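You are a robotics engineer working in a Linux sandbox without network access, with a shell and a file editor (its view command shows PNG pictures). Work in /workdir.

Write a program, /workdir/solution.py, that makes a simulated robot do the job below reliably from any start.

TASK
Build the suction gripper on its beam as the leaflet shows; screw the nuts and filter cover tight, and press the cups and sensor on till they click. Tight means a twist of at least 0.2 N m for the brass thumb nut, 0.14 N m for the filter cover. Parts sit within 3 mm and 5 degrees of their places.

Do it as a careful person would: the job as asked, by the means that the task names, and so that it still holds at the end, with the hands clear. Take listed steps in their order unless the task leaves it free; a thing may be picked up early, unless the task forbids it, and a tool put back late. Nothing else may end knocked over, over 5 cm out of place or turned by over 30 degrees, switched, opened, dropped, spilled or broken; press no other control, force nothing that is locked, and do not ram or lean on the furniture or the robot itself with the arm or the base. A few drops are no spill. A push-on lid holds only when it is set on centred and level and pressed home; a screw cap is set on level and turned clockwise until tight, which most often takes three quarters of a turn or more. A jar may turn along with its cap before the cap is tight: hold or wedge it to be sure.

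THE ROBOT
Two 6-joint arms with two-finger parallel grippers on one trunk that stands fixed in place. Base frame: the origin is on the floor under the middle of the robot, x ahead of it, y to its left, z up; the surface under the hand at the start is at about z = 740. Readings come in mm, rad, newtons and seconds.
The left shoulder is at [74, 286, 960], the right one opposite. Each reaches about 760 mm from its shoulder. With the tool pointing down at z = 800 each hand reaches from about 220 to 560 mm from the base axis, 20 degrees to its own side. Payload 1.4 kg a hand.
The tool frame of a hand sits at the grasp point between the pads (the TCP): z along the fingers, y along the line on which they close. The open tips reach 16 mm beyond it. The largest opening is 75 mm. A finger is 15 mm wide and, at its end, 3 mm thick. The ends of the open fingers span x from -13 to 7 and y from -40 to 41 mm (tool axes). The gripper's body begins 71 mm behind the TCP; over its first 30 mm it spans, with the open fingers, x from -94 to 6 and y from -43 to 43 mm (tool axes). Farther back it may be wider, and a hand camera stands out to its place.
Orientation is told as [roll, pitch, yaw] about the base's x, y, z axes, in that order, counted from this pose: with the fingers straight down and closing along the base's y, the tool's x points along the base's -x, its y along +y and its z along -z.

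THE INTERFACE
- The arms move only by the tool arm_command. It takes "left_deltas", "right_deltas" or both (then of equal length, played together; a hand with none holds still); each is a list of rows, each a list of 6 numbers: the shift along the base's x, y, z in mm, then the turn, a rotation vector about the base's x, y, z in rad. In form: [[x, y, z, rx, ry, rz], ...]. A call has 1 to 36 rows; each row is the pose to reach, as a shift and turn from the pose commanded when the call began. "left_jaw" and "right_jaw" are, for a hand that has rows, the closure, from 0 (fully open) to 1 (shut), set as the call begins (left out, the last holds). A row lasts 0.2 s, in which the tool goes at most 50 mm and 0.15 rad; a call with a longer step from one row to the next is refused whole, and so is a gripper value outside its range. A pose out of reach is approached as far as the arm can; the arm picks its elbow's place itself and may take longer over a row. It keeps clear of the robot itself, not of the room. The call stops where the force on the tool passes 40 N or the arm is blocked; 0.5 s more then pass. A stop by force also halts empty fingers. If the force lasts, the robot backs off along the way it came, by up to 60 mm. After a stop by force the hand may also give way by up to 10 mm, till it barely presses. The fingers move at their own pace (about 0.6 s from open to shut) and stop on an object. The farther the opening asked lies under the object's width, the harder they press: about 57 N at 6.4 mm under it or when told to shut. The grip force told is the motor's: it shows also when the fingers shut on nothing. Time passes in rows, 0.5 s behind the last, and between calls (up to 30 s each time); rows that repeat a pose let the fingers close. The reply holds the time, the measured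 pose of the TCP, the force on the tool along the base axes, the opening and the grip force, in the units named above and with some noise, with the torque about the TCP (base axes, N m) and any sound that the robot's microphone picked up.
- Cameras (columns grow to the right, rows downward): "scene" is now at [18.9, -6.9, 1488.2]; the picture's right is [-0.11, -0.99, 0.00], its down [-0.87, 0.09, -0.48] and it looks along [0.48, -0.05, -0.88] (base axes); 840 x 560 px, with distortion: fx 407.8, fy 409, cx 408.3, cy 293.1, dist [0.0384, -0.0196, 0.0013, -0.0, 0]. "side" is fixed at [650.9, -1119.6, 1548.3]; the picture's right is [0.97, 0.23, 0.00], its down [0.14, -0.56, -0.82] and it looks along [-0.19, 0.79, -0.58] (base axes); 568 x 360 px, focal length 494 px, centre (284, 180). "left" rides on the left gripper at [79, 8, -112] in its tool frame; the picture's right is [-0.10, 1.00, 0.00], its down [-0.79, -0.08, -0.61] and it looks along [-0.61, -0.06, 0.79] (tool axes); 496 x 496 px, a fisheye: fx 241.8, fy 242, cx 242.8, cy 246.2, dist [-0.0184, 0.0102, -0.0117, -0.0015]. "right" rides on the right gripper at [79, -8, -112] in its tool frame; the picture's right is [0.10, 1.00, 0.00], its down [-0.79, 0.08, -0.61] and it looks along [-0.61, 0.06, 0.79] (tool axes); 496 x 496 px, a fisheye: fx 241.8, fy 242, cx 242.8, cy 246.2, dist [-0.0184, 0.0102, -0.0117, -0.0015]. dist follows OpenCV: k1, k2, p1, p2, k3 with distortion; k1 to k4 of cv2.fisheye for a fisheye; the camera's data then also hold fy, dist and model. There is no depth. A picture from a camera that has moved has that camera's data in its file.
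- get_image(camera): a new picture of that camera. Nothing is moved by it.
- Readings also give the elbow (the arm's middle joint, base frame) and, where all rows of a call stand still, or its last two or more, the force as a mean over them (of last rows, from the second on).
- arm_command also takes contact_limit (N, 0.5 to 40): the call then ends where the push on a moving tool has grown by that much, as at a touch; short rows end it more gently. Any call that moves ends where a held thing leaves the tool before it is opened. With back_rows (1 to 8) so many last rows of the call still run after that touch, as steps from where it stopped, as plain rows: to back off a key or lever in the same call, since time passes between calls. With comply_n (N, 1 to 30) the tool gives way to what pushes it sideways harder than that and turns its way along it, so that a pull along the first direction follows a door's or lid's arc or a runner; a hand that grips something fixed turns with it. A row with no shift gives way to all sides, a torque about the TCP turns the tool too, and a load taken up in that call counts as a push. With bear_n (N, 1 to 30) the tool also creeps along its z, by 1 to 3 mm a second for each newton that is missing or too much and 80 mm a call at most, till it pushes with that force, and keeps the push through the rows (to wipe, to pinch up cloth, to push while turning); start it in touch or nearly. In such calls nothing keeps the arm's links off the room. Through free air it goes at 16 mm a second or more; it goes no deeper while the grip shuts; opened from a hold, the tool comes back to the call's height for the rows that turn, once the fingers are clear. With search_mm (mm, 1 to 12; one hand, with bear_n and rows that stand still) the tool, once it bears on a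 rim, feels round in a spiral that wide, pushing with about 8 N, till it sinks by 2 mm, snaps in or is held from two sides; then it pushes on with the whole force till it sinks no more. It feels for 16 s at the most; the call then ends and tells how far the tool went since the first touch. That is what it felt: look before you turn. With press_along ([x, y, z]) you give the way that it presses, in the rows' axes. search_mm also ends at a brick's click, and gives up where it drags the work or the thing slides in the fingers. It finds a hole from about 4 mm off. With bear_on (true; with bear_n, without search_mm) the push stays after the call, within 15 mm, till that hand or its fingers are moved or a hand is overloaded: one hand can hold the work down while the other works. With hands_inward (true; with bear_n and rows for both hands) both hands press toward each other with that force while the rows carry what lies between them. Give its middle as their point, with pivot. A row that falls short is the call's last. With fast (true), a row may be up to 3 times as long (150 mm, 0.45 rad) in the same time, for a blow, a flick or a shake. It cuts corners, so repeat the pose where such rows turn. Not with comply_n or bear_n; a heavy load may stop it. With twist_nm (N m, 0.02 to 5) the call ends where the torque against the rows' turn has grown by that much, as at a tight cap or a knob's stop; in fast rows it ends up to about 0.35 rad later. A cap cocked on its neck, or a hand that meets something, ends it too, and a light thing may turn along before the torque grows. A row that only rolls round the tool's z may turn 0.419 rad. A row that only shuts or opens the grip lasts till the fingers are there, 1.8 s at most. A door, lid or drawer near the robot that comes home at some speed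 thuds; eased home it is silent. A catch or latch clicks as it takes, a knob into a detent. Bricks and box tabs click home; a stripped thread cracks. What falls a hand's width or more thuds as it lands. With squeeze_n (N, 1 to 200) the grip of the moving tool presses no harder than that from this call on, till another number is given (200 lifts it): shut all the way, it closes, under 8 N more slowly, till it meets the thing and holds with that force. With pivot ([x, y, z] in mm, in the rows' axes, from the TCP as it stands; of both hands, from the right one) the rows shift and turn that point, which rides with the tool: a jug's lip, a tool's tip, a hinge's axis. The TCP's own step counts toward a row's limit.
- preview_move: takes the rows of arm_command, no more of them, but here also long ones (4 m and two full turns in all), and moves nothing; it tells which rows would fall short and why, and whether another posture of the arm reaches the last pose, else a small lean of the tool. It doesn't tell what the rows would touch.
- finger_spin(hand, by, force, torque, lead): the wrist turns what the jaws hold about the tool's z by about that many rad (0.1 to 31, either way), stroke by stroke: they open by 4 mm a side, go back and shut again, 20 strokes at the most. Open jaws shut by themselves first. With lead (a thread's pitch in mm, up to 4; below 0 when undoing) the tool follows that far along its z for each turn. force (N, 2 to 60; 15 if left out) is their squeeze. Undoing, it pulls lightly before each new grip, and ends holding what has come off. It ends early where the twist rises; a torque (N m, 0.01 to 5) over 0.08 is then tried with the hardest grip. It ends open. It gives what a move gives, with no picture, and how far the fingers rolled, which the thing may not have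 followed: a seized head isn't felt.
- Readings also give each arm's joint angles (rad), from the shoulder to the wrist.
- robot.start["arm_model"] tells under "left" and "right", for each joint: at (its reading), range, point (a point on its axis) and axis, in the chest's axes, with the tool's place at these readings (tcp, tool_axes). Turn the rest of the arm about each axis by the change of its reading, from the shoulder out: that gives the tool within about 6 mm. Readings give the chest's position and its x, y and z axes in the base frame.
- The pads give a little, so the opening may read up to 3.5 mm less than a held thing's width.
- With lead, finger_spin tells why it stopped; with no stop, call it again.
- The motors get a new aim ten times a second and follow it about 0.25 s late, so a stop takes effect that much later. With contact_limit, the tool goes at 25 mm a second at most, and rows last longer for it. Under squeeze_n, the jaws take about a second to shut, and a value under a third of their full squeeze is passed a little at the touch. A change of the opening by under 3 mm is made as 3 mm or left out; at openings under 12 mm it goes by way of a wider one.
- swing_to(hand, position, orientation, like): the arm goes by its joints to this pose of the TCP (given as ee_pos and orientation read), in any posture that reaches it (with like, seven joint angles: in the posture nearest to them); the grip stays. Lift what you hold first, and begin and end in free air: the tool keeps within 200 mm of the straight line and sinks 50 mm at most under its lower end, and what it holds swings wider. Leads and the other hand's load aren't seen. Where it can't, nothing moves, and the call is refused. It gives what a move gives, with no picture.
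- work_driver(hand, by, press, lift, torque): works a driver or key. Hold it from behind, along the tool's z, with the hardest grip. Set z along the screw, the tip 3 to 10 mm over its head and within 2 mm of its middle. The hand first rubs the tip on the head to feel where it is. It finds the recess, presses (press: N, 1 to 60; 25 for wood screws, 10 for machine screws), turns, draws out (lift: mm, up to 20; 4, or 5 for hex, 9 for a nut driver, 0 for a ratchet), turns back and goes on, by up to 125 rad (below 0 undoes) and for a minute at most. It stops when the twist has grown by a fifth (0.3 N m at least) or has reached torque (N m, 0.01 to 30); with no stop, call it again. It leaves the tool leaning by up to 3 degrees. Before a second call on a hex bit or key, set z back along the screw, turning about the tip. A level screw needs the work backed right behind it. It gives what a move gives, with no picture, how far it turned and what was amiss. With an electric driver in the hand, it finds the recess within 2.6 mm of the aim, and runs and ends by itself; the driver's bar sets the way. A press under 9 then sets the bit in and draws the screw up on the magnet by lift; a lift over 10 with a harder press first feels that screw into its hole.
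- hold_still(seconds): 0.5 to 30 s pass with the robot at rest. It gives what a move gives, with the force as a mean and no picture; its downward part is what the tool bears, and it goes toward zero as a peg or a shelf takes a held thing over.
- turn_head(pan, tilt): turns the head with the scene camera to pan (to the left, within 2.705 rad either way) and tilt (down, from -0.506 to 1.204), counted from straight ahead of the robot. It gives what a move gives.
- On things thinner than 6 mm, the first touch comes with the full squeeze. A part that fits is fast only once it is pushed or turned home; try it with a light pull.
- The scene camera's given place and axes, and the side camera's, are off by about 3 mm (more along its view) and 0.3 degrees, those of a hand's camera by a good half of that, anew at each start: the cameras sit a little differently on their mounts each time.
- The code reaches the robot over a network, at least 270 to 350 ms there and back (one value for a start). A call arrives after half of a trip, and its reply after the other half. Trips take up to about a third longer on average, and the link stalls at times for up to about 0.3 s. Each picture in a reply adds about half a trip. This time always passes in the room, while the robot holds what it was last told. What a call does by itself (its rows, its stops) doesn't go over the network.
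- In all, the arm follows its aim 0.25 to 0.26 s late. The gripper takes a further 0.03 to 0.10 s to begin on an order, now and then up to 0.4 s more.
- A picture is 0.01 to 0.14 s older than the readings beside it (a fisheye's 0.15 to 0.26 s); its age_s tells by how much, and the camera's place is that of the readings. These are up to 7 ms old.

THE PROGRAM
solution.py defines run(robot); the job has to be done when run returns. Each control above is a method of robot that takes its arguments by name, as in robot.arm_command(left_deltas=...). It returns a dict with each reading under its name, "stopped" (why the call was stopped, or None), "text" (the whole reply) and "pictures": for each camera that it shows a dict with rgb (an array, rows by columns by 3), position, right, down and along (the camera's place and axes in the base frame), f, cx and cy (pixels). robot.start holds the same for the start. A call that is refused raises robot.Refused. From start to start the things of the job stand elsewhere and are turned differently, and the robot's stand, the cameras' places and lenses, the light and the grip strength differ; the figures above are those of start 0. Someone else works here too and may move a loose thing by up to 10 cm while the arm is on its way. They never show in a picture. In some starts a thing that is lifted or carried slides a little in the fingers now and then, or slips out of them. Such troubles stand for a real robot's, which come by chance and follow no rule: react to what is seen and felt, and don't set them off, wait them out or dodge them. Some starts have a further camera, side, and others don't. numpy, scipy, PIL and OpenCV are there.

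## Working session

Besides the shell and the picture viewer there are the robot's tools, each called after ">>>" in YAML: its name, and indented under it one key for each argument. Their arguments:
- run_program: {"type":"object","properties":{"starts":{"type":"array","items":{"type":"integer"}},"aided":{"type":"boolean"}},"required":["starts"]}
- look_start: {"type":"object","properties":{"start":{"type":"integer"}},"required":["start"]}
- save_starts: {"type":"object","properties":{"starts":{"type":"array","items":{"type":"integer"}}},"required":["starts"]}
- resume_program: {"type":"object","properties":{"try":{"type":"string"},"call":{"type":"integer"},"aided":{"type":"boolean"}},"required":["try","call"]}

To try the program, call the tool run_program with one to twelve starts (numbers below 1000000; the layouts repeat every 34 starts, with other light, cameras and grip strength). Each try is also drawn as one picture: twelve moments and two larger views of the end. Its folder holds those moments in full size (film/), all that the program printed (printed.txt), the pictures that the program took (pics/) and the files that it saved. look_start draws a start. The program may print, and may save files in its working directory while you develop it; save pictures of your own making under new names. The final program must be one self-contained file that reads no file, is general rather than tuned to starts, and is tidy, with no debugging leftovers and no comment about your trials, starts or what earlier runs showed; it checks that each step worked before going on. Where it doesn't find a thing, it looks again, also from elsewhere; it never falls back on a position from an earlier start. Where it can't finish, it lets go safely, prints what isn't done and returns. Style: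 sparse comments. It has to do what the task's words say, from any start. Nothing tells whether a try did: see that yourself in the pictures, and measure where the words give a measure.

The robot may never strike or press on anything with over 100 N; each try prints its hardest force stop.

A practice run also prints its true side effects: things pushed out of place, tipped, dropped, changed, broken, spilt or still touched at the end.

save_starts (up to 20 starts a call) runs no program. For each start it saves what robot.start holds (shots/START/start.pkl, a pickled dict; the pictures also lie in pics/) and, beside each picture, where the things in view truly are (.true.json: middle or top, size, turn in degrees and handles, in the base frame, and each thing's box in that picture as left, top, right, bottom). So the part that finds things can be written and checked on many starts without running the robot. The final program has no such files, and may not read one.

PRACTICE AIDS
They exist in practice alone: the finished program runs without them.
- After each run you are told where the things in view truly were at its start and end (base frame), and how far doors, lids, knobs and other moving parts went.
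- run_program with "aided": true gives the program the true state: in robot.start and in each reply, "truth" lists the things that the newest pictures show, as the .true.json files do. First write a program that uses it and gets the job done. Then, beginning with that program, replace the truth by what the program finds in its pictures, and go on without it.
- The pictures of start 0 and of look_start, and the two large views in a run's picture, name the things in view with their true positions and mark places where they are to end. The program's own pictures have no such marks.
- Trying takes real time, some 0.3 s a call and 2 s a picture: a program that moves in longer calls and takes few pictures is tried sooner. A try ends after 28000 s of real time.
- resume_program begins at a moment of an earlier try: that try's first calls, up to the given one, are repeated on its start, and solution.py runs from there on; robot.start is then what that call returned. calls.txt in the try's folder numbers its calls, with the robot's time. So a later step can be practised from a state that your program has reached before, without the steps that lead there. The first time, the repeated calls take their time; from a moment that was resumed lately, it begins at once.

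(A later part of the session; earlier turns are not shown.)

```bash
cd /workdir; cat src/50_plan.py | sed -n 1,300p
```

```text
# ---------------------------------------------------------------- planning

GRIP = (1.0, 0, 8)              # tool axes: the middle of a hold
TIP = (6.0, 0, 15.5)            # where the shut fingers press
PINCH = (2.0, 0, 14.5)          # and a hold with their very ends
LEAN_STEP = rad(5)
LEANS, HEADINGS = np.arange(-7, 14) * LEAN_STEP, rad(np.arange(-180, 180, 7.5))
FAR = 680                       # a part farther than this from the shoulders is hard to take
RELAY = 3.0                     # cost of setting a part down and taking it up again

# A handle closes along one of the part's axes, on something round where the axis is None, or askew on a lying part.
ASKEW = 3
Handle = namedtuple("Handle", "point axis width cost lift reach roll", defaults=(0, 0, GRIP, 0))
HANDLES = {
    "cross arm": [Handle((0, y, 22), 0, 22, cost) for y, cost in ((0, 0), (-28, 2), (28, 2), (-56, 6), (56, 6))]
    + [Handle((0, y, 35), None, 11.5, 7) for y in (-NIPPLE_Y, NIPPLE_Y)],
    "nut": [Handle((0, 0, 13), None, 25.5), Handle((0, 0, 13), None, 25.5, 2, 4.5), Handle((0, 0, 7), 2, 13.9, 5)],
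    "cup": [Handle((0, 0, 13), None, 22.8), Handle((0, 0, 13), None, 22.8, 2, 5.5), Handle((0, 0, 11.5), 2, 23, 5)],
    "filter": [Handle((0, 0, 16), None, 16), Handle((0, 0, 16), None, 16, 2, 5.5), Handle((0, 0, 11), 2, 22, 4)],
    "cover": [Handle((0, 0, 24), None, 29.6), Handle((0, 0, 17.7), 2, 35.4, 4)],
    "sensor": [Handle((0, 0, 20), 1, 33.8), Handle((0, 0, 20), 0, 18, 0.5), Handle((0, 0, 15), 2, 29.8, 3)],
}
HANDLES["cup"] += [Handle((0, 0, 13), None, 22.8, 6 + abs(a) / 4, lift, PINCH, rad(a))
                   for a in (0, 15, -15, 30, -30, 45, -45) for lift in (2, 6.5)]
HANDLES["cup"] += [Handle((0, 0, 11.5), ASKEW, 25, 7 + abs(a) / 6, abs(a) / 30 - 1, PINCH, rad(a))
                   for a in (0, 15, -15, 30, -30)]
Hold = namedtuple("Hold", "arm handle opening point headings costs")
Move = namedtuple("Move", "cost part hold heading lean seat spot end_heading end_lean raked", defaults=(None,) * 9)
Shove = namedtuple("Shove", "cost part arm start stroke")
Drag = namedtuple("Drag", Shove._fields)
NO_MOVE = Move(np.inf)


def cheapest(moves):
    return min(moves, key=lambda move: move.cost, default=NO_MOVE)


def lowest_index(costs):
    return np.unravel_index(costs.argmin(), costs.shape)


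def grasp_pose(point, heading, lean, reach=GRIP, roll=0.0):
    return tool_pose(point, heading, lean, roll) @ pose(None, np.negative(reach))


def heading_and_lean(T):
    along = T[:3, 2] @ rz(yaw_of(T))
    return yaw_of(T), np.arctan2(along[0], -along[2])


@functools.lru_cache(None)
def hand_cloud(hand, opening, closed=None):
    """Points on the fingers, open and closed, on the gripper's body, the camera and the wrist, in tool axes."""
    z = np.arange(16, -72, -3.0)
    back, front, thick = (np.interp(-z, -FINGER[:, 0], FINGER[:, k]) for k in (1, 2, 3))
    faces = [0 * z + opening / 2, thick + opening / 2] + ([0 * z + closed / 2] if closed else [])
    fingers = [np.c_[x, s * y, z] for s in (-1, 1) for x in np.linspace(back, front, 2 if opening else 6)
               for y in faces[not opening:]]
    tips = corners((-0.5, 2, 4.5), (-opening / 2 - 1, opening / 2 + 1), [16])
    across = np.linspace(-44, 44, 15)
    body = [corners(np.linspace(-94, 13, 16), across, [-69]), corners((-94, 13), across, (-76, -84, -92, -100)),
            corners(np.linspace(-82, 1, 8), (-44, 44), (-84, -100))]
    camera = apply(nominal_mount(SIDE[hand]), corners((-12, -4, 4, 12), (-12, -4, 4, 12), (-22, -10, 2)))
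    wrist = WRIST + 58 * unit(corners(*[(-3, -1, 1, 3)] * 3))
    return np.vstack(fingers + [tips] + body + [camera, wrist]).astype(np.float32)


class Relief:
    """Height map of the table, widened by several margins."""

    MARGINS = (0, 2.5, 5, 7.5, 10)

    def __init__(self, world, without=(), ghosts=()):
        heights, bodies = world.ground(), world.bodies(*without, *world.leaflet) + list(ghosts)
        for body in bodies:
            draw(heights, body)
        self.levels, self.wall = [cv2.dilate(heights, disc(margin)) for margin in self.MARGINS], world.wall
        self.roofs = [body for body in bodies if isinstance(body, Seat) and body.kind == "cross arm"]

    def overhang(self, part):
        """The cost of lifting a part from beside or under the cross arms."""
        X = apply(part.T, part.shape.edges(UP)[0])
        X = X[X[:, 2] < TABLE + BEAM_TOP + 5]
        X[:, 2] = TABLE + BEAM_TOP + 5
        room = min([roof.shape.distance(apply(inv(roof.T), X)).min(initial=99) for roof in self.roofs] + [99])
        return np.inf if room < 1 and part.centre[2] < TABLE + BEAM_TOP else 0.1 * max(8 - room, 0)**2

    @staticmethod
    def place(poses, cloud):
        poses = poses.astype(np.float32)
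        return cloud @ poses[:, :3, :3].transpose(0, 2, 1) + poses[:, None, :3, 3]

    def clearance(self, poses, cloud, floor=0):
        """Room round the cloud, above a floor, at each pose; room under it counts for more than room beside it."""
        X = self.place(poses, cloud)
        (i, j), z = cells(X), X[..., 2]
        room, near = np.full(z.shape, 12.0), (z - self.levels[-1][i, j] < 5) & (z > floor)
        i, j, z = i[near], j[near], z[near]
        room[near] = np.min([np.hypot(max(margin - CELL / 2, 0), 2.5 * np.maximum(z - heights[i, j], 0))
                             for margin, heights in zip(self.MARGINS, self.levels)], 0)
        return np.minimum(room.min(1), 0.5 * (self.wall - X[..., 1].max(1)))

    def headroom(self, poses, cloud):
        X = self.place(poses, cloud)
        return (X[..., 2] - cv2.dilate(self.levels[-1], disc(10))[cells(X)]).min(1)


def distance(point):
    """How far a point is from the nearer shoulder, seen from above."""
    return NEAREST[cells(point)]


def lean_cost(lean):
    return ((lean - rad(18)) / rad(28))**2


def rate(arm, relief, point, headings, gaps, reach=GRIP, fine=False, roll=0.0):
    """How awkward it is to have the hand at a point, for each heading and lean; fine work wants a well bent elbow."""
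    T = np.tile(np.eye(4), (len(headings), len(LEANS), 1, 1))
    leaning = np.array([tool_pose(0, 0, lean, roll)[:3, :3] for lean in LEANS])
    T[..., :3, :3] = np.array([rz(h) for h in headings])[:, None] @ leaning
    T[..., :3, 3] = point - T[..., :3, :3] @ reach
    slack = np.minimum(arm.slack(T), arm.slack(raised(T, 30)) + 0.06)
    room = np.zeros(slack.shape)
    room[slack > 0.12] = relief.clearance(T[slack > 0.12], hand_cloud(arm.name, *map(round, gaps)))
    turn = wrap(headings - bearing(point - shoulder(arm.name)))[:, None]
    costs = lean_cost(LEANS) + (turn / rad(75))**2 + 20 * np.maximum(0.45 - slack, 0)**2 + 0.14 * np.maximum(7.5 - room, 0)**2
    elbow = inverse(arm.name, T)[..., 2]
    if fine:
        elbow = np.minimum(elbow - 0.1, np.c_[elbow[:, :1], elbow[:, :-1]])     # the part may slide by a step of lean
    costs = costs + 12 * np.maximum((1.0 if fine else 0.95) - elbow, 0)**2
    eye = (T @ arm.seat)[..., :3, 3]
    costs = costs + 0.05 * np.maximum(46 - platform_gap(eye), 0)**2 + 4 * behind_platform(eye, point)
    for spot, heading, lean in arm.failures:
        if norm(spot[:2] - point[:2]) < 25:
            costs = costs + 4 * np.exp(-(wrap(headings - heading)[:, None] / rad(35))**2 - ((LEANS - lean) / rad(20))**2)
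    return np.where(room > 1.5, costs, np.inf)


def closings(part, handle):
    """Where the fingers take a handle, and the headings at which they close level on it."""
    point, axis = apply(part.T, handle.point), part.T[:3, 2]
    point[2] = max(point[2], apply(part.T, part.shape.hull)[:, 2].min() + 12.5) + handle.lift
    if handle.axis is None:
        return point, HEADINGS if abs(axis[2]) > 0.97 else bearing(axis) + np.array([0, np.pi])
    if handle.axis == ASKEW:
        return point, HEADINGS if abs(axis[2]) < 0.8 else HEADINGS[:0]
    across = part.T[:3, handle.axis]
    return point, bearing(across) + np.array([-0.5, 0.5] if abs(across[2]) < 0.25 else []) * np.pi


def tippings(part, heading, roll=0.0):
    """Ways to set down a part held at this heading: lean steps to make, the tip that leaves it at rest, and the cost."""
    ahead, aside, up = part.T[:3, 2] @ rz(heading)
    if roll:
        return [(-steps, 0.0, 0.5 * (steps - abs(roll) / rad(25))**2) for steps in range(4)]
    if part.upright or abs(aside) > 0.3:
        return [(0, 0.0, 0.0)]
    ways = []
    for rest in (0, np.pi / 2, -np.pi / 2, np.pi):
        tip = wrap(np.arctan2(ahead, up) - rest)
        for steps in range(-len(LEANS) + 1, len(LEANS)):
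            short = abs(tip - steps * LEAN_STEP)
            if short < rad(19) and abs(steps) <= abs(tip) / LEAN_STEP + 0.5:
                ways.append((steps, tip, (short / rad(14))**2))
    return ways


def astride(part, heading):
    """A cross arm that lies along the heading with a foot on either side of the part."""
    top = apply(part.T, part.shape.hull)[:, 2].max()
    return Part("cross arm", pose(rz(heading + np.pi / 2), (*part.centre[:2], top + 1 - BAR_FOOT)))


def stepped(costs, steps):
    """Costs over the leans, read so many steps further on."""
    k = np.arange(len(LEANS)) + steps
    return np.where((k >= 0) & (k < len(LEANS)), costs[..., k % len(LEANS)], np.inf)


class Planner:
    """Chooses hands, holds and places for the things as they stand now."""

    def __init__(self, world, arms):
        self.world, self.arms, self.relief, self.placings = world, arms, Relief(world), {}

    def holds(self, part, relief):
        found, best, overhang = [], np.inf, relief.overhang(part)
        for handle, (spare, extra) in itertools.product(HANDLES[part.kind], ((16, 0), (9, 1.5))):
            point, headings = closings(part, handle)
            extra += handle.cost + overhang
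            standing = len(headings) > 2
            if len(headings) == 0 or extra == np.inf or (best < extra + 1 if standing else handle.reach == PINCH):
                continue
            trailing = (part.centre - point)[:2] @ [np.cos(headings), np.sin(headings)] < -15
            for arm in self.arms:
                gaps = handle.width + spare, handle.width - 2
                costs = rate(arm, relief, point, headings, gaps, handle.reach, roll=handle.roll) + extra
                costs[np.ix_(trailing, LEANS > rad(31))] = np.inf
                if np.isfinite(costs.min()):
                    found.append(Hold(arm, handle, handle.width + spare, point, headings, costs))
                    best = min(best, costs.min())
        return found

    def effort(self, part, relief):
        """The cost of the easiest hold on a part."""
        return min([hold.costs.min() for hold in self.holds(part, relief)] + [np.inf])

    def placing(self, seat, arm, handle, turn):
        """Headings and costs for holding a part at its seat, with room to turn it to and fro."""
        key = seat, arm, handle, turn
        if key not in self.placings:
            point, headings = closings(Part(seat.kind, seat.home @ pose(rz(turn))), handle)
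            costs = sum(rate(arm, self.relief, point, headings + swing, [handle.width + 12], fine=True)
                        for swing in (-0.22, 0.22))
            steep = 0.15 * (np.maximum(LEANS - rad(30), 0) / LEAN_STEP)**2 * (seat.kind == "cup")   # its tilt shows poorly
            self.placings[key] = headings, costs + 3.0 * (LEANS < 0) + steep
        return self.placings[key]

    def ease(self, seat):
        handles = [handle for handle in HANDLES[seat.kind] if handle.cost < 3]
        return min(self.placing(seat, arm, handle, 0)[1].min() + handle.cost for arm in self.arms for handle in handles)

    def direct(self, part, holds, seat):
        """The best way to carry a part to its seat in one hold."""
        moves = []
        for hold in [hold for hold in holds if part.upright and hold.handle.reach == GRIP]:
            if part.kind in ROUND:
                headings, costs = self.placing(seat, hold.arm, hold.handle, 0)
                total = hold.costs.min(0) + costs.min(0)
                k = total.argmin()
                moves.append(Move(total[k], part, hold, hold.headings[hold.costs[:, k].argmin()], LEANS[k],
                                  seat, None, headings[costs[:, k].argmin()], LEANS[k]))
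            for turn in (0, np.pi) if hold.handle.axis is not None and hold.handle.cost < 3 else ():
                headings, costs = self.placing(seat, hold.arm, hold.handle, turn)
                i, k = lowest_index(hold.costs + costs)
                moves.append(Move(hold.costs[i, k] + costs[i, k], part, hold, hold.headings[i], LEANS[k],
                                  seat, None, headings[i], LEANS[k]))
        return cheapest(moves)

    def ghosts(self, kind, bars=None):
        """What will stand on the beam, or on some of its cross arms, by the last part of a kind."""
        order = list(NEEDED)
        return [seat for seat in self.world.seats if not seat.filled and order.index(seat.kind) <= order.index(kind)
                and (bars is None or any(abs(seat.p[1] - bar.p[1]) < 20 for bar in bars))]

    def spots(self, without):
        """Free places on the table, and a map of the room round each cell."""
        taken = np.zeros(GRID.shape[:2], np.float32)
        for body in self.world.bodies(without) + self.ghosts("sensor"):
            draw(taken, body)
        room = cv2.distanceTransform(((taken == 0) & self.world.top).astype(np.uint8), cv2.DIST_L2, 5) * CELL
        merit = np.where((room > 27) & (NEAREST < 620), np.minimum(room, 50) - 0.04 * abs(REACH - 470).mean(0), -99)
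        found = []
        while merit.max() > -99 and len(found) < 22:
            found.append(GRID[lowest_index(-merit)])
            merit[norm(GRID - found[-1], axis=-1) < 50] = -99
        return found, room

    def onward(self, part, relief, seats):
        """What it will cost to bring a part to one of the seats from where it would then rest."""
        holds, ease = self.holds(part, relief), min([*map(self.ease, seats), 50])
        relays = 2 + 2 * round(tilt_of(part.T) / (np.pi / 2))
        costs = [hold.costs.min() + relays * RELAY + ease for hold in holds] + [np.inf]
        if part.upright:
            return min(costs + [self.direct(part, holds, seat).cost for seat in seats])
        for hold in holds:
            for heading, row in zip(hold.headings, hold.costs) if len(hold.headings) == 2 else ():
                costs += [(row + stepped(lean_cost(LEANS), steps)).min() + cost + RELAY + ease
                          for steps, tip, cost in tippings(part, heading)
                          if (ry(-tip) @ rz(-heading) @ part.T[:3, 2])[2] > 0.9]
        return min(costs)

    def puts(self, part, holds, spots):
        """Ways to set a part down elsewhere: the move, the part at rest there, and a key for its like."""
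        relief, headings, tables = Relief(self.world, [part]), HEADINGS[::2], {}
        for hold in holds:
            spins = part.kind in ROUND and hold.handle.axis is None and len(hold.headings) > 2
            for i in [None] if spins else np.argsort(hold.costs.min(1))[:2]:
                rows = hold.costs.argmin(0) if spins else np.full(len(LEANS), i)
                pick, heading = hold.costs[rows, np.arange(len(LEANS))], hold.headings[rows[0]]
                local = pose(rz(-heading)) @ shifted(part.T, -hold.point)
                for steps, tip, extra in tippings(part, heading, hold.handle.roll):
                    if not np.isfinite((pick + stepped(0 * LEANS, steps)).min()):
                        continue
                    tipped = pose(ry(-steps * LEAN_STEP)) @ local
                    height = max(round(0.5 - apply(tipped, part.shape.hull)[:, 2].min() / 2) * 2 - 1, 13)
                    rest = ry(-tip) @ local[:3, :3]
                    plain = part.kind in ROUND and rest[2, 2] > 0.9
                    for n, spot in enumerate(spots):
                        key = hold.arm, n, height, hold.opening, hold.handle.reach
                        if key not in tables:
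                            tables[key] = rate(hold.arm, relief, np.r_[spot, TABLE + height], headings, [hold.opening], key[-1])
                        total = pick + stepped(tables[key], steps) + extra + RELAY
                        for j in [lowest_index(total)[0]] if plain else np.flatnonzero(np.isfinite(total.min(1))):
                            k, R = total[j].argmin(), rz(headings[j])
                            move = Move(total[j, k], part, hold, hold.headings[rows[k]], LEANS[k],
                                        None, spot, headings[j], LEANS[k] + steps * LEAN_STEP)
```

```bash
cd /workdir; cat src/50_plan.py | sed -n 301,540p
```

```text
                            xy = spot + R[:2] @ apply(tipped, part.shape.centre)
                            yield move, R @ rest, xy, (n, plain or tuple(np.round(5 * R @ rest)[:, 1:].flat))

    def relocation(self, part, holds, seats, in_the_way=False):
        """The best way to set a part down where it is easier to take to one of the seats."""
        later, (spots, room) = Relief(self.world, [part], self.ghosts(part.kind)), self.spots(None if in_the_way else part)
        outline, ease = part.shape.edges(UP)[0], min([*map(self.ease, seats), 50])
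        best, known, staying = NO_MOVE, {}, self.onward(part, later, seats)
        for move, R, xy, key in sorted(self.puts(part, holds, spots), key=lambda put: put[0].cost):
            if move.cost + ease >= best.cost:
                break
            if move.cost + ease + (RELAY + 2) * (R[2, 2] < 0.9) >= best.cost:
                continue
            if key not in known:
                there = self.world.resting(part.kind, R, xy)
                free = room[cells(apply(there.T, outline))].min()
                known[key] = min(self.onward(there, later, seats), 99) + (max(36 - free, 0) / 14)**2 if free > 10 else np.inf
            if known[key] < min(staying, 99) - 1 or in_the_way:
                best = cheapest([best, move._replace(cost=move.cost + known[key])])
        return best

    def open_seats(self, kind):
        return [seat for seat in self.world.seats if seat.kind == kind and not seat.filled]

    def clearing(self, part):
        """The best way to get a part away from where it is."""
        return self.relocation(part, self.holds(part, Relief(self.world, [part])), self.open_seats(part.kind), True)

    def unloading(self, arm, part, handle):
        """The best way to set down a part that is in the hand."""
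        heading, lean = heading_and_lean(arm.tool)
        costs = np.where(abs(LEANS - lean) == abs(LEANS - lean).min(), 0, np.inf)[None]
        hold = Hold(arm, handle, handle.width + 14, apply(arm.tool, handle.reach), np.array([heading]), costs)
        return self.relocation(part, [hold], self.open_seats(part.kind), True)

    def next_move(self, kind):
        parts, seats = [part for part in self.world.loose if part.kind == kind], self.open_seats(kind)
        holds = [self.holds(part, Relief(self.world, [part])) for part in parts]
        effort = np.array([min([hold.costs.min() for hold in ways] + [200]) for ways in holds])
        direct = [[self.direct(part, ways, seat) for seat in seats] for part, ways in zip(parts, holds)]
        relayed = effort[:, None] + RELAY + np.minimum([self.ease(seat) for seat in seats], 200)
        costs = np.minimum([[move.cost for move in row] for row in direct], relayed + 1.5)
        due = np.array([seat.p[0] > max(other.p[0] for other in seats) - 50 for seat in seats])
        later = [self.effort(part, Relief(self.world, [part], self.ghosts(kind))) for part in parts]
        urge = np.minimum(later, effort + 20) - effort
        pairs = list(zip(*linear_sum_assignment(costs * (1 + 0.2 * due) - np.outer(urge, due))))
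        for i, j in sorted(pairs, key=lambda p: (not due[p[1]], costs[p] - urge[p[0]])):
            move = direct[i][j]
            if move.cost > relayed[i, j] + 0.5:
                move = cheapest([move, self.relocation(parts[i], holds[i], [seats[j]])])
            if np.isfinite(move.cost):
                return self.rescue(move) or move
        return self.way_out([part for part, cost in zip(parts, effort) if cost > 6] or parts)

    def way_out(self, parts):
        """A move that helps with parts none of which can be brought to a seat as things stand."""
        move = cheapest(self.dragging(part) for part in parts if distance(part.centre) > FAR)
        if move.part:
            return move
        neighbours = {other for part in parts for other in self.world.loose
                      if other is not part and norm(other.centre - part.centre) < other.shape.radius + 50}
        move = cheapest(map(self.clearing, [*parts, *neighbours]))
        return move if move.part else cheapest(self.shoving(part) for part in parts if distance(part.centre) <= FAR)

    def rescue(self, move):
        """A move for a part that this cross arm and what goes on it would shut in, or that is out of reach."""
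        if move.seat is None or move.part.kind != "cross arm":
            return None
        bars, bare = self.world.bars + [move.seat], Relief(self.world, self.world.loose)
        for part in sorted(self.world.loose, key=lambda part: part.p[0]):
            if part is not move.part and part.centre[0] > self.world.beam.p[0] - 150:
                later = self.effort(part, Relief(self.world, [part], self.ghosts(part.kind, bars)))
                if later > 4 and (later > self.effort(part, Relief(self.world, [part])) + 1.5 or self.effort(part, bare) > 7):
                    best = self.fetching(part) if self.effort(part, bare) > 14 and part.kind != "cross arm" else NO_MOVE
                    if best.cost < 60:
                        return best
                    best = self.clearing(part)
                    if best.cost < 40:
                        return best
        return None

    def fetching(self, part):
        """The best way to bring a far part nearer; a sensor would jam in the rake, and a cup tips under the fingers."""
        for way in {"sensor": [self.dragging], "nut": [self.raking, self.dragging]}.get(part.kind, [self.raking]):
            move = way(part)
            if move.cost < 60:
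                return move
        return NO_MOVE

    def dragging(self, part):
        """The best way to draw a far part nearer under the shut fingertips."""
        relief, moves = Relief(self.world, [part]), []
        arm = min(self.arms, key=lambda arm: norm(part.centre - shoulder(arm.name)))
        outline, cloud = apply(part.T, part.shape.edges(UP)[0]) + 3 * UP, hand_cloud(arm.name, 0)
        radial = bearing(part.centre - shoulder(arm.name))
        angles = np.array(list(itertools.product(radial + HEADINGS[20:29], rad(np.arange(30, 76, 2.5)), rad([0, -40, 40, -80, 80]))))
        hands = np.array([grasp_pose(np.r_[part.centre[:2], outline[:, 2].max()], *angle[:2], PINCH, angle[2]) for angle in angles])
        effort = lean_cost(angles[:, 1]) + 1.5 * abs(angles[:, 2]) + 20 * np.maximum(0.45 - arm.slack(hands), 0)**2
        effort = effort + 12 * np.maximum(0.95 - inverse(arm.name, hands)[:, 2], 0)**2
        keep = (arm.slack(hands) > 0.12) & (arm.slack(raised(hands, 14)) > 0.06)
        for way in [-rz(radial + angle)[:, 0] for angle in HEADINGS[14:35:2]] if keep.any() else ():
            T, costs, least = hands[keep], effort[keep], 12.0
            costs = costs + sum(3 for spot, tried in self.world.shoved if norm(spot - part.centre) < 8 and tried @ way > 0.9)
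            for pull in range(0, 101, 10):
                there = shifted(T, pull * way)
                least = np.minimum(least, relief.clearance(there, cloud) * (arm.slack(there) > 0.12))
                least = np.minimum(least, relief.clearance(pose(None, pull * way)[None], outline))
                T, costs, least = T[least > 1.5], costs[least > 1.5], least[least > 1.5]
                if not len(T):
                    break
                total, end = costs + 0.14 * np.maximum(7.5 - least, 0)**2, part.centre + pull * way
                if distance(end) < distance(part.centre) - 12:
                    total = total + 0.1 * max(distance(end) - 640, 0)
                    moves.append(Drag(total.min(), part, arm, T[total.argmin()], pull * way))
        moves = sorted(moves, key=lambda move: move.cost)[:24:2]
        later = [self.effort(Part(part.kind, shifted(part.T, move.stroke)), relief) for move in moves]
        moves = [move._replace(cost=move.cost + min(cost, 20)) for move, cost in zip(moves, later)]
        return cheapest(moves if len(self.world.shoved) < 14 else [])

    def raking(self, part):
        """The best way to pull a far part nearer between the feet of a cross arm that is held by its end."""
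        relief, moves = Relief(self.world, [part]), []
        arm = min(self.arms, key=lambda arm: norm(part.centre - shoulder(arm.name)))
        holds = [(bar, hold, ((bar.centre - hold.point)[:2] @ [np.cos(hold.headings), np.sin(hold.headings)]).argmax())
                 for bar in self.world.loose if bar.kind == "cross arm" and bar.upright
                 for hold in self.holds(bar, Relief(self.world, [bar]))
                 if hold.arm is arm and hold.handle.axis == 0 and hold.handle.point[1]]
        radial = bearing(part.centre - shoulder(arm.name))
        for heading, length in itertools.product(radial + rad(np.arange(-45, 46, 7.5)), (28, 56)):
            rake, way, costs = astride(part, heading), rz(heading)[:, 0], 0 * LEANS
            cloud = np.vstack([apply(rake.T, rake.shape.edges(UP)[0]), apply(part.T, part.shape.edges(UP)[0]) + 3 * UP])
            for pull in (-5, 15, 30, 45, 60, 75, 90):
                point = rake.p + 22 * UP - (length + pull) * way
                costs = np.maximum(costs, rate(arm, relief, point, np.array([heading]), [22])[0])
                room = relief.clearance(pose(None, -pull * way)[None], cloud)[0]
                costs = costs + (0.05 * max(7.5 - room, 0)**2 if room > 1.5 else np.inf)
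                if not np.isfinite(costs.min()):
                    break
                if pull >= 30:
                    there = Part(part.kind, shifted(part.T, -pull * way))
                    after = min(self.effort(there, relief), 20) + 0.1 * (norm(there.centre - shoulder(arm.name)) - 650)
                    for bar, hold, i in [entry for entry in holds if abs(entry[1].handle.point[1]) == length]:
                        total = hold.costs[i] - hold.handle.cost + costs + 2 * lean_cost(LEANS) + after
                        k = total.argmin()
                        moves.append(Move(total[k], bar, hold, hold.headings[i], LEANS[k],
                                          None, there.centre[:2], heading, LEANS[k], part))
        return cheapest(moves)

    def shoves(self, part):
        """Level strokes of the shut fingers against a part; they come in along their length and may pass under cross arms."""
        def room(T, without):
            over, under = reliefs[without]
            return np.minimum(over.clearance(T, cloud, TABLE + BEAM_TOP - 3), under.clearance(T, cloud))

        reliefs = {skip: [Relief(self.world, [part] * skip + extra) for extra in ([], self.world.fitted)]
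                   for skip in (False, True)}
        outline = apply(part.T, part.shape.edges(UP)[0]) - part.centre
        foot, top = part.centre[2] + outline[:, 2].min(), part.centre[2] + outline[:, 2].max()
        floor = reliefs[True][int(foot < TABLE + BEAM_TOP - 10)].levels[0]
        sill = max(floor[cells(part.centre + 0.8 * outline)].max(), foot + 2)
        angles = np.array(list(itertools.product(HEADINGS[::2], LEANS[::2], rad([0, -20, 20, -45, 45, -90, 90]))))
        hands = np.array([grasp_pose(part.centre * [1, 1, 0], heading, lean, PINCH, roll) for heading, lean, roll in angles])
        for arm, angle, height in itertools.product(self.arms, HEADINGS[::3], (foot + 7, min(foot + 16, top - 4))):
            cloud, way = hand_cloud(arm.name, 0), rz(angle)[:, 0]
            lead = 8 - (outline @ way).min()
            T = shifted(hands, height * UP - lead * way)
            costs = 0.3 * lean_cost(angles[:, 1]) + 0.3 * abs(angles[:, 2]) + 20 * np.maximum(0.45 - arm.slack(T), 0)**2
            costs = costs + sum(2 for spot, tried in self.world.shoved if norm(spot - part.centre) < 8 and tried @ way > 0.95)
            T, costs, least = T[costs < 4], costs[costs < 4], 12.0
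            for back, length in [(back, 0) for back in (0, 12, 25, 42, 60)] + [(0, length) for length in range(5, 90, 5)]:
                there = shifted(T, length * way - back * T[:, :3, 2])
                free = reliefs[False][0].clearance(there, cloud) if back == 60 else room(there, length > 0)
                least = np.minimum(least, free * (arm.slack(there) > 0.12))
                T, costs, least = T[least > 1.5], costs[least > 1.5], least[least > 1.5]
                if not len(T) or floor[cells(part.centre + 0.8 * outline + max(length - 7, 0) * way)].max() > sill:
                    break
                if length >= 15:
                    total = costs + 0.06 * np.maximum(7.5 - least, 0)**2
                    yield Shove(total.min(), part, arm, T[total.argmin()], length * way)

    def shoving(self, part):
        """The best way to push a part that cannot be taken toward more room."""
        work = np.zeros(GRID.shape[:2], np.float32)
        for body in self.world.bodies(part, *self.world.plates):
            draw(work, body)
        taken = ((work > 0) | ~self.world.top).astype(np.uint8)
        room = CELL * (cv2.distanceTransform(1 - taken, cv2.DIST_L2, 5) - cv2.distanceTransform(taken, cv2.DIST_L2, 5))

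        def worth(X):
            aside = min(abs(X[0] - self.world.beam.p[0]), 110)
            return 0.25 * min(room[cells(X)], 35) + 0.08 * aside - 0.4 * max(distance(X) - FAR, 0)

        relief, ends = Relief(self.world, [part]), {}
        for shove in self.shoves(part):
            end = part.centre + shove.stroke - 7 * unit(shove.stroke)
            key, shove = tuple(np.round(end[:2] / 10)), shove._replace(cost=shove.cost + worth(part.centre) - worth(end))
            ends[key] = cheapest([ends.get(key, NO_MOVE), shove])
        moves = []
        for shove in sorted(ends.values(), key=lambda shove: shove.cost)[:14]:
            there = self.world.resting(part.kind, part.T[:3, :3], (part.centre + shove.stroke - 7 * unit(shove.stroke))[:2])
            moves.append(shove._replace(cost=shove.cost + 0.5 * (min(self.effort(there, relief), 25) - 25)))
        return cheapest(moves if len(self.world.shoved) < 14 else [])

    def freeing(self, part):
        """A move for a part that lies on the work, or so close to it that it is hard to take."""
        off = abs(part.centre - self.world.beam.p)
        if not self.world.bars or off[0] > 140 or off[1] > 260:
            return NO_MOVE
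        fallen = part.kind == "cup" and not part.upright
        hemmed = fallen and self.effort(part, Relief(self.world, self.world.loose, self.ghosts("cup"))) > 5
        move = self.clearing(part) if off[2] > BEAM_TOP or hemmed else NO_MOVE
        if move.part is None and self.effort(part, Relief(self.world, self.world.loose)) == np.inf:
            return self.shoving(part) if distance(part.centre) <= FAR or off[0] < 85 else self.dragging(part)
        return move

    def stance(self, point, seat):
        """The best hand for pressing at a point, with its heading and lean."""
        relief, tables = Relief(self.world, [seat]), []
        for arm in self.arms:
            askew = wrap(HEADINGS - bearing(point - shoulder(arm.name)))[:, None] / rad(30)
            tables.append(rate(arm, relief, point, HEADINGS, [0], TIP, True) + 6 * np.maximum(rad(30) - LEANS, 0) + askew**2)
        n, i, k = lowest_index(np.array(tables))
        if not np.isfinite(tables[n][i, k]):
            raise Trouble(f"no room to press the {seat.kind}")
        return self.arms[n], HEADINGS[i], LEANS[k]

    def sweep(self, seat, opening):
        """The best hand and lean for screwing a part, and the headings between which it turns."""
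        relief, point, best = Relief(self.world, [seat]), apply(seat.home, HANDLES[seat.kind][0].point), (np.inf,)
        for arm in self.arms:
            costs = rate(arm, relief, point, HEADINGS, [opening]) + 3.0 * (LEANS < 0)
            for steps in range(3, 17):
                window = np.array([np.roll(costs, -n, 0) for n in range(steps + 1)])
                total = window.max(0) + window.mean(0) + 3 * (16 / steps - 1)
                i, k = lowest_index(total)
                if total[i, k] < best[0]:
                    best = total[i, k], arm, LEANS[k], HEADINGS[i] + steps * rad(7.5), HEADINGS[i]
        if not np.isfinite(best[0]):
            raise Trouble(f"no room to turn the {seat.kind}")
        return best[1:]
```

```bash
cd /workdir; cat src/40_world.py
```

```text
# ---------------------------------------------------------------- the table

CELL = 2.5
GRID = np.stack(np.meshgrid(np.arange(100, 1020, CELL), np.arange(-620, 620, CELL), indexing="ij"), -1)
REACH = np.array([norm(GRID - shoulder(hand)[:2], axis=-1) for hand in SIDE])
NEAREST = REACH.min(0)
OTHER, WOOD, GREY, GOLD, RED, BLUE = range(6)
KINDS_BY_TINT = {BLUE: ["cross arm"], GOLD: ["nut", "sensor"], RED: ["cup"], GREY: ["cover", "filter"]}
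TILTS = {"nut": (45, 90, 135), "cup": (80,), "filter": (90,), "cover": (90,)}
SLIDES = (0, -12, 12, -24, 24, -36, 36)     # a cross arm's picture fits nearly as well when slid along its length


def cells(X):
    ij = np.clip(np.round((X[..., :2] - GRID[0, 0]) / CELL).astype(int), 0, np.array(GRID.shape[:2]) - 1)
    return ij[..., 0], ij[..., 1]


def platform_gap(X):
    return np.hypot(np.maximum(X[..., 0] - PLATFORM[0], 0), np.maximum(X[..., 2] - PLATFORM[1], 0))


def disc(radius):
    n = int(radius / CELL + 0.5)
    return (np.hypot(*np.mgrid[-n:n + 1, -n:n + 1]) * CELL <= radius + 0.5).astype(np.uint8)


def tint_of(colour):
    r, g, b = np.moveaxis(colour, -1, 0)
    rules = [(r > 1.6 * g + 4, RED), (b > 1.5 * r + 6, BLUE), ((g > 1.6 * b + 4) & (r > g), GOLD),
             (b > 0.84 * r, GREY), (g > 70, WOOD)]
    return np.select(*zip(*rules), OTHER).astype(np.uint8)


class Level:
    """What some views show at each cell of a level, apart from the bodies already known."""

    def __init__(self, views, height, area, known, top):
        self.views, self.area = views, area
        self.points = np.c_[GRID[area], np.full(area.sum(), TABLE + height)]
        self.tints, self.greens, self.weights = [], [], []
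        for view in views:
            uv = np.zeros(GRID.shape)
            uv[area] = view.project(self.points)
            colour = sample(view.image, uv)[area]
            self.tints.append(tint_of(colour))
            self.greens.append(colour[:, 1].copy())
            D = self.points - view.eye
            far, ground = norm(D, axis=1), self.points - D * (height - 1) / D[:, 2:]
            self.weights.append(view.shows(self.points) * np.minimum(280 / far, 1.4)**3 * (far < 560) * top[cells(ground)])
        self.doubt = 0.02 + 0.12 * sum(self.weights)
        self.explain(known)

    def explain(self, bodies):
        for view, tints, greens, weights in zip(self.views, self.tints, self.greens, self.weights):
            k = np.flatnonzero(weights)
            D = self.points[k] - view.eye
            depth, colour, who = cast(bodies, view.eye, unit(D))
            k, far, depth, colour = (a[who != -1] for a in (k, norm(D, axis=1), depth, colour))
            alike = (tints[k] != GREY) | ((greens[k] > 0.58 * colour[:, 1]) & (greens[k] < 1.25 * colour[:, 1]))
            weights[k[(depth < far) | ((tint_of(colour) == tints[k]) & alike)]] = 0

    def share(self, tint):
        votes = np.zeros(self.area.shape, np.float32)
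        votes[self.area] = sum(w * (t == tint) for t, w in zip(self.tints, self.weights)) / (sum(self.weights) + self.doubt)
        return votes


def find_rectangle(votes, width, length, yaws, rim=8):
    """The rectangle that stands out best from its rim: how well, and its pose on the table."""
    n = int((np.hypot(width, length) / 2 + rim) / CELL) + 1
    spots, best = np.moveaxis(np.mgrid[-n:n + 1, -n:n + 1], 0, -1) * CELL, (-1, None)
    for yaw in yaws:
        out = (abs(spots @ rz(yaw)[:2, :2]) - [width / 2, length / 2]).max(-1)
        inner = np.clip(0.5 - out / CELL, 0, 1)
        ring = np.clip(0.5 - (out - rim) / CELL, 0, 1) - inner
        merit = cv2.filter2D(votes, -1, inner / inner.sum() - 0.7 * ring / ring.sum(), borderType=cv2.BORDER_CONSTANT)
        ij = np.unravel_index(merit.argmax(), merit.shape)
        if merit[ij] > best[0]:
            best = merit[ij], pose(rz(yaw), (*GRID[ij], TABLE))
    return best


def draw(heights, body):
    """Raises a height map to the top of each of the body's solids."""
    for solid in body.shape.solids:
        X = apply(body.T, solid.hull)
        lo, hi = cells(X.min(0) - CELL), cells(X.max(0) + CELL)
        patch = heights[lo[0]:hi[0] + 1, lo[1]:hi[1] + 1]
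        outline = cv2.convexHull(np.round((X[:, :2] - GRID[lo])[:, ::-1] / CELL * 16).astype(np.int32))
        inside = cv2.fillConvexPoly(np.zeros(patch.shape, np.uint8), outline, 1, shift=4) > 0
        patch[inside] = np.maximum(patch[inside], X[:, 2].max())


class World:
    def __init__(self, beam):
        self.beam, self.seats = beam, seats_on(beam)
        self.plates, self.leaflet, self.loose = [], [], []
        self.blobs, self.vacated, self.shoved = [], [], []
        self.top, self.wall = np.ones(GRID.shape[:2], bool), np.inf

    @property
    def fitted(self):
        return [seat for seat in self.seats if seat.filled]

    @property
    def bars(self):
        return [seat for seat in self.fitted if seat.kind == "cross arm"]

    @property
    def marks(self):
        """The things whose places are known best."""
        return [self.beam] + [seat for seat in self.seats if seat.fast and seat.kind in ("cross arm", "nut")]

    def bodies(self, *without):
        return [b for b in [self.beam] + self.plates + self.leaflet + self.loose + self.fitted if b not in without]

    def around(self, body, reach=150):
        return [b for b in self.bodies(body) if norm(b.centre - body.centre) < b.shape.radius + body.shape.radius + reach]

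    def missing(self, kind):
        return max(NEEDED[kind] - sum(p.kind == kind for p in self.loose + self.fitted), 0)

    def ground(self):
        """Heights of the table, the robot's own platform and the leaflet."""
        heights = np.where(GRID[..., 0] < PLATFORM[0], PLATFORM[1], TABLE).astype(np.float32)
        heights[GRID[..., 0] < 108] = 1000
        for body in self.leaflet:
            foot = (GRID - body.p[:2]) @ rz(yaw_of(body.T))[:2, :2]
            under = (foot[..., 0] > -3) & (abs(foot[..., 1]) < body.shape.hull[:, 1].max() + 3)
            heights[under] += np.minimum((foot[under, 0] + 3) * np.tan(LEAFLET_SLOPE), 270)
        return heights

    def map_table(self, views):
        """Finds the table's top, the leaflet and the plates."""
        everywhere = np.ones(GRID.shape[:2], bool)
        level = Level(views, 1, everywhere, [self.beam], everywhere)
        wood, grey = level.share(WOOD), level.share(GREY)
        _, labels, stats, _ = cv2.connectedComponentsWithStats(cv2.erode((wood > 0.5).astype(np.uint8), disc(4)))
        outline = cv2.findNonZero((labels == 1 + stats[1:, cv2.CC_STAT_AREA].argmax()).astype(np.uint8))
        self.wall = GRID[0, outline[..., 0].max(), 1] + 2 * CELL
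        outline = np.round(cv2.boxPoints(cv2.minAreaRect(outline))).astype(np.int32)
        self.top = cv2.dilate(cv2.fillConvexPoly(np.zeros(wood.shape, np.uint8), outline, 1), disc(4)) > 0
        foot = np.minimum(np.roll(grey, -2, 0), np.roll(wood, 3, 0)) * (abs(GRID[..., 0] - self.beam.p[0] - 150) < 120)
        merit, T = find_rectangle(foot, 8, 420, rad(np.arange(-20, 20.1, 0.5)))
        note('leaflet',merit,T[:3,3])
        self.leaflet = [Body(LEAFLET, T @ pose(ry(-LEAFLET_SLOPE), (-4, 0, 0)))] if merit > 0.25 else []
        votes, self.plates = Level(views, PLATE_TOP, self.top, [self.beam] + self.leaflet, self.top).share(GREY), []
        for shape in PLATES:
            merit, T = find_rectangle(votes, *np.ptp(shape.hull, axis=0)[:2], rad(np.arange(0, 180, 3)))
            if merit > 0.5:
                plate = Body(shape, T)
                locate(self.best_views(views, plate.centre, 4), plate, self.bodies(), [2, 2, 0.01, 1e-4, 1e-4, 0.03], (4, 3, 2))
                self.plates.append(plate)
                footprint = np.zeros_like(votes)
                draw(footprint, plate)
                votes[footprint > 0] = 0

    def best_views(self, views, point, count):
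        """The nearest views with a free sight of the point, from different sides."""
        ring = point + corners((-12, 12), (-12, 12), (0, 8))
        known, ranked, chosen = self.bodies(), [], []
        for view in views:
            far = norm(ring - view.eye, axis=1)
            clear = view.shows(ring) & (cast(known, view.eye, unit(ring - view.eye))[0] > far - 10)
            if clear.mean() > 0.6:
                ranked.append((clear.mean()**2 / far.mean(), view))
        while ranked and len(chosen) < count:
            ranked.sort(key=lambda r: r[0])
            chosen.append(ranked.pop()[1])
            way = unit(chosen[-1].eye - point)
            ranked = [(w * min(1, 0.55 + 0.6 * norm(unit(v.eye - point) - way)), v) for w, v in ranked]
        return chosen

    def resting(self, kind, R, xy, floor=0):
        """A part turned by R with its middle over xy: on the table or a plate, or on a higher floor."""
        shape = SHAPES[kind]
        on_plate = any(p.shape.distance(apply(inv(p.T), [[*xy, TABLE + 4]]))[0] < 0 for p in self.plates)
        z = TABLE + (floor or PLATE_TOP * on_plate) - (shape.hull @ R[2]).min()
        return Part(kind, pose(R, (*(xy - R[:2] @ shape.centre), z)))

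    def guesses(self, kind, xy, yaw, usual, floor):
        """Ways in which a part may rest, each with the spread of its fit."""
        flat, turning, free = [5, 5, 0.01, 1e-4, 1e-4, 1e-4], [5, 5, 0.01, 1e-4, 1e-4, 0.2], [5, 5, 2, 0.15, 0.15, 0.25]
        ways = [rz(a) for a in np.arange(12) * np.pi / 6]
        if kind == "cross arm" and usual:
            return [(self.resting(kind, rz(yaw), xy + slide * rz(yaw)[:2, 1], floor), turning) for slide in SLIDES]
        if kind == "cross arm":
            turns = [(rz(yaw) @ ry(rad(a)), free) for a in (90, -90, 110, -110)]
        elif kind == "sensor":
            faces = (ry(np.pi / 2), np.eye(3), rx(np.pi)) if usual else (rx(np.pi / 2),)
            turns = [(R @ face, turning) for face in faces for R in ways[:6 if abs(face[2, 2]) > 0.5 else 12]]
        elif usual:
            turns = [(np.eye(3), flat)] + [(rx(np.pi), flat)] * (kind in ("nut", "cup"))
        else:
            turns = [(R @ ry(rad(a)), free) for a in TILTS[kind] for R in ways] + [(rx(np.pi), flat)] * (kind == "cover")
        return [(self.resting(kind, R, xy, floor), spread) for R, spread in turns]

    def identify(self, views, kinds, xy, yaw, floor):
        """The kind and pose that best explain the edges round a spot: score and part."""
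        views = self.best_views(views, np.r_[xy, TABLE + floor + 12], 3)
        others = [b for b in self.bodies() if norm(b.centre[:2] - xy) < b.shape.radius + 150]
        best = (0.0, None)
        for usual in (True, False):
            for kind in kinds if best[0] < 0.7 else ():
                tried = [(locate(views[:1], part, others, spread, (6, 4, 3, 2)), part, spread)
                         for part, spread in self.guesses(kind, xy, yaw, usual, floor)]
                for _, part, spread in sorted(tried, key=lambda t: -t[0])[:6]:
                    locate(views[::-1], part, others, spread, (4, 3, 2))
                    score = locate(views, part, others, np.minimum(spread, [1, 1, 1, 0.05, 0.05, 0.05]), (3, 2))
                    score -= 0.1 * (not usual or part.T[2, 2] < -0.9) + 0.06 * max(abs(self.support_gap(part, others)) - 1.5, 0)
                    best = max(best, (score, part), key=lambda b: b[0])
        if best[1] and best[1].kind == "sensor" and sum(seam(view, best[1]) for view in views) < -0.03:
            best[1].T = best[1].flipped.T
        return best

    @staticmethod
    def support_gap(part, others):
        """How far a part floats over what is under and round it; below 0 where it overlaps."""
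        X = apply(part.T, np.vstack([part.shape.hull, part.shape.centre]))
        return min([X[:, 2].min() - TABLE] + [b.shape.distance(apply(inv(b.T), X)).min() for b in others])

    def search(self, views):
        """Adds the parts that the views show and that are not yet known, on the table and on the work."""
        (taken, work), self.blobs = np.zeros((2, *self.top.shape), np.float32), []
        for body in self.leaflet:
            draw(taken, body)
        draw(work, self.beam)
        top = cv2.erode(self.top.astype(np.uint8), disc(3)) > 0
        area = top & (cv2.dilate(taken, disc(6)) == 0) & (work == 0) & (NEAREST < 750)
        for body in self.bars:
            draw(work, body)
        found = self.search_level(Level(views, 12, area, self.bodies(), top), KINDS_BY_TINT)
        if self.missing("filter") or self.missing("cover"):
            found += self.search_level(Level(views, 22, area, self.bodies(), top), [GREY])
        for floor in (BEAM_TOP, BEAM_TOP - BAR_FOOT + BAR_TOP) if self.bars else ():
            area = cv2.dilate((abs(work - TABLE - floor) < 1).astype(np.uint8), disc(8)) > 0
            tints = [tint for tint in (GOLD, RED) if any(map(self.missing, KINDS_BY_TINT[tint]))]
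            found += self.search_level(Level(views, floor + 9, area, self.bodies(), top), tints, floor) if tints else []
        return found

    def search_level(self, level, tints, floor=0):
        taken, spot, found = np.zeros(GRID.shape[:2], np.float32), disc(7), []
        for part in self.loose:
            draw(taken, part)
        for tint in tints:
            kinds, untried = KINDS_BY_TINT[tint], (cv2.dilate(taken, disc(4)) == 0).astype(np.float32)
            for _ in range(NEEDED[kinds[0]] + (9 if tint == GREY else 5)):
                votes = level.share(tint) * untried
                dense = cv2.filter2D(votes, -1, spot / spot.sum())
                if dense.max() < (0.4 if tint == GREY else 0.5) or (tint == GREY and not any(map(self.missing, kinds))):
                    break
                if tint == BLUE:
                    merit, T = find_rectangle(votes, 22, 140, rad(np.arange(0, 180, 6)))
                    xy, yaw = T[:2, 3], yaw_of(T)
                    if merit < 0.3:
                        break
                else:
                    xy, yaw = GRID[np.unravel_index(dense.argmax(), dense.shape)], 0.0
                    for _ in range(4):
                        w = (votes > 0.6 * dense.max()) * (norm(GRID - xy, axis=-1) < 24) + 1e-12
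                        xy = np.tensordot(w, GRID, 2) / w.sum()
                score, part = self.identify(level.views, kinds, xy, yaw, floor)
                note('  blob', kinds, floor, xy, float(dense.max()), score, part and (part.kind, part.centre.round(1), round(np.degrees(tilt_of(part.T)))))
                untried[norm(GRID - xy, axis=-1) < 20] = 0
                if part and score + 0.4 * dense.max() > (0.62 if self.missing(part.kind) and not floor else 0.75):
                    part.score = score
                    self.add(part)
                    found.append(part)
                    level.explain([part])
                else:
                    self.blobs.append((score + 0.4 * dense.max(), kinds, xy))
        return found

    def add(self, part):
        """Adds a loose part; where none is missing, it takes the place of its like close by."""
        twins = [other for other in self.loose if other.kind == part.kind and norm(other.centre - part.centre) < 36]
        if twins and not self.missing(part.kind):
            self.loose.remove(twins[0])
        self.loose.append(part)

    def suspects(self):
        """Spots of the right colour for a missing part at which the last search made out nothing."""
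        blobs = sorted(self.blobs, key=lambda blob: -blob[0])
        return [xy for merit, kinds, xy in blobs if merit > 0.33 and any(map(self.missing, kinds))]

    def absent(self, view, part, fit):
        """Whether a view shows plainly that the part is not where it was."""
        if fit.count < 15 or fit.score > 0.4:
            return False
        points = apply(fit.D @ part.T, part.shape.centre + 0.6 * (part.shape.edges(UP)[0] - part.shape.centre))
        points = points[view.shows(points)]
        _, colour, who = cast([part.moved(fit.D)] + self.around(part), view.eye, unit(points - view.eye))
        if (who == 0).sum() < 20:
            return False
        seen = sample(view.image, view.project(points[who == 0])[None])[0]
        glare = seen[:, 1] > 1.2 * COLOUR["table"][1]
        agree = np.mean(glare | (tint_of(seen) == tint_of(colour[who == 0])))
        note('   absent?', part.kind, part.centre, fit.score, fit.count, agree)
        return agree < (0.7 if fit.score < 0.08 else 0.5)

    def recheck(self, view, point, without):
        """Forgets the parts near a point that have been moved, and returns them."""
        near = [p for p in self.loose if p is not without and norm(p.centre - point) < 130 + p.shape.radius
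                and not any(norm(p.centre - place) < 6 for place in self.vacated)]
        spread = [2.5, 2.5, 1.0, 1e-4, 1e-4, 0.03]
        gone = [p for p in near if self.absent(view, p, view.fit([p], self.around(p), spread, (5, 3, 2), p.centre))]
        self.loose = [p for p in self.loose if p not in gone]
        self.vacated += [p.centre for p in gone]
        return gone
```

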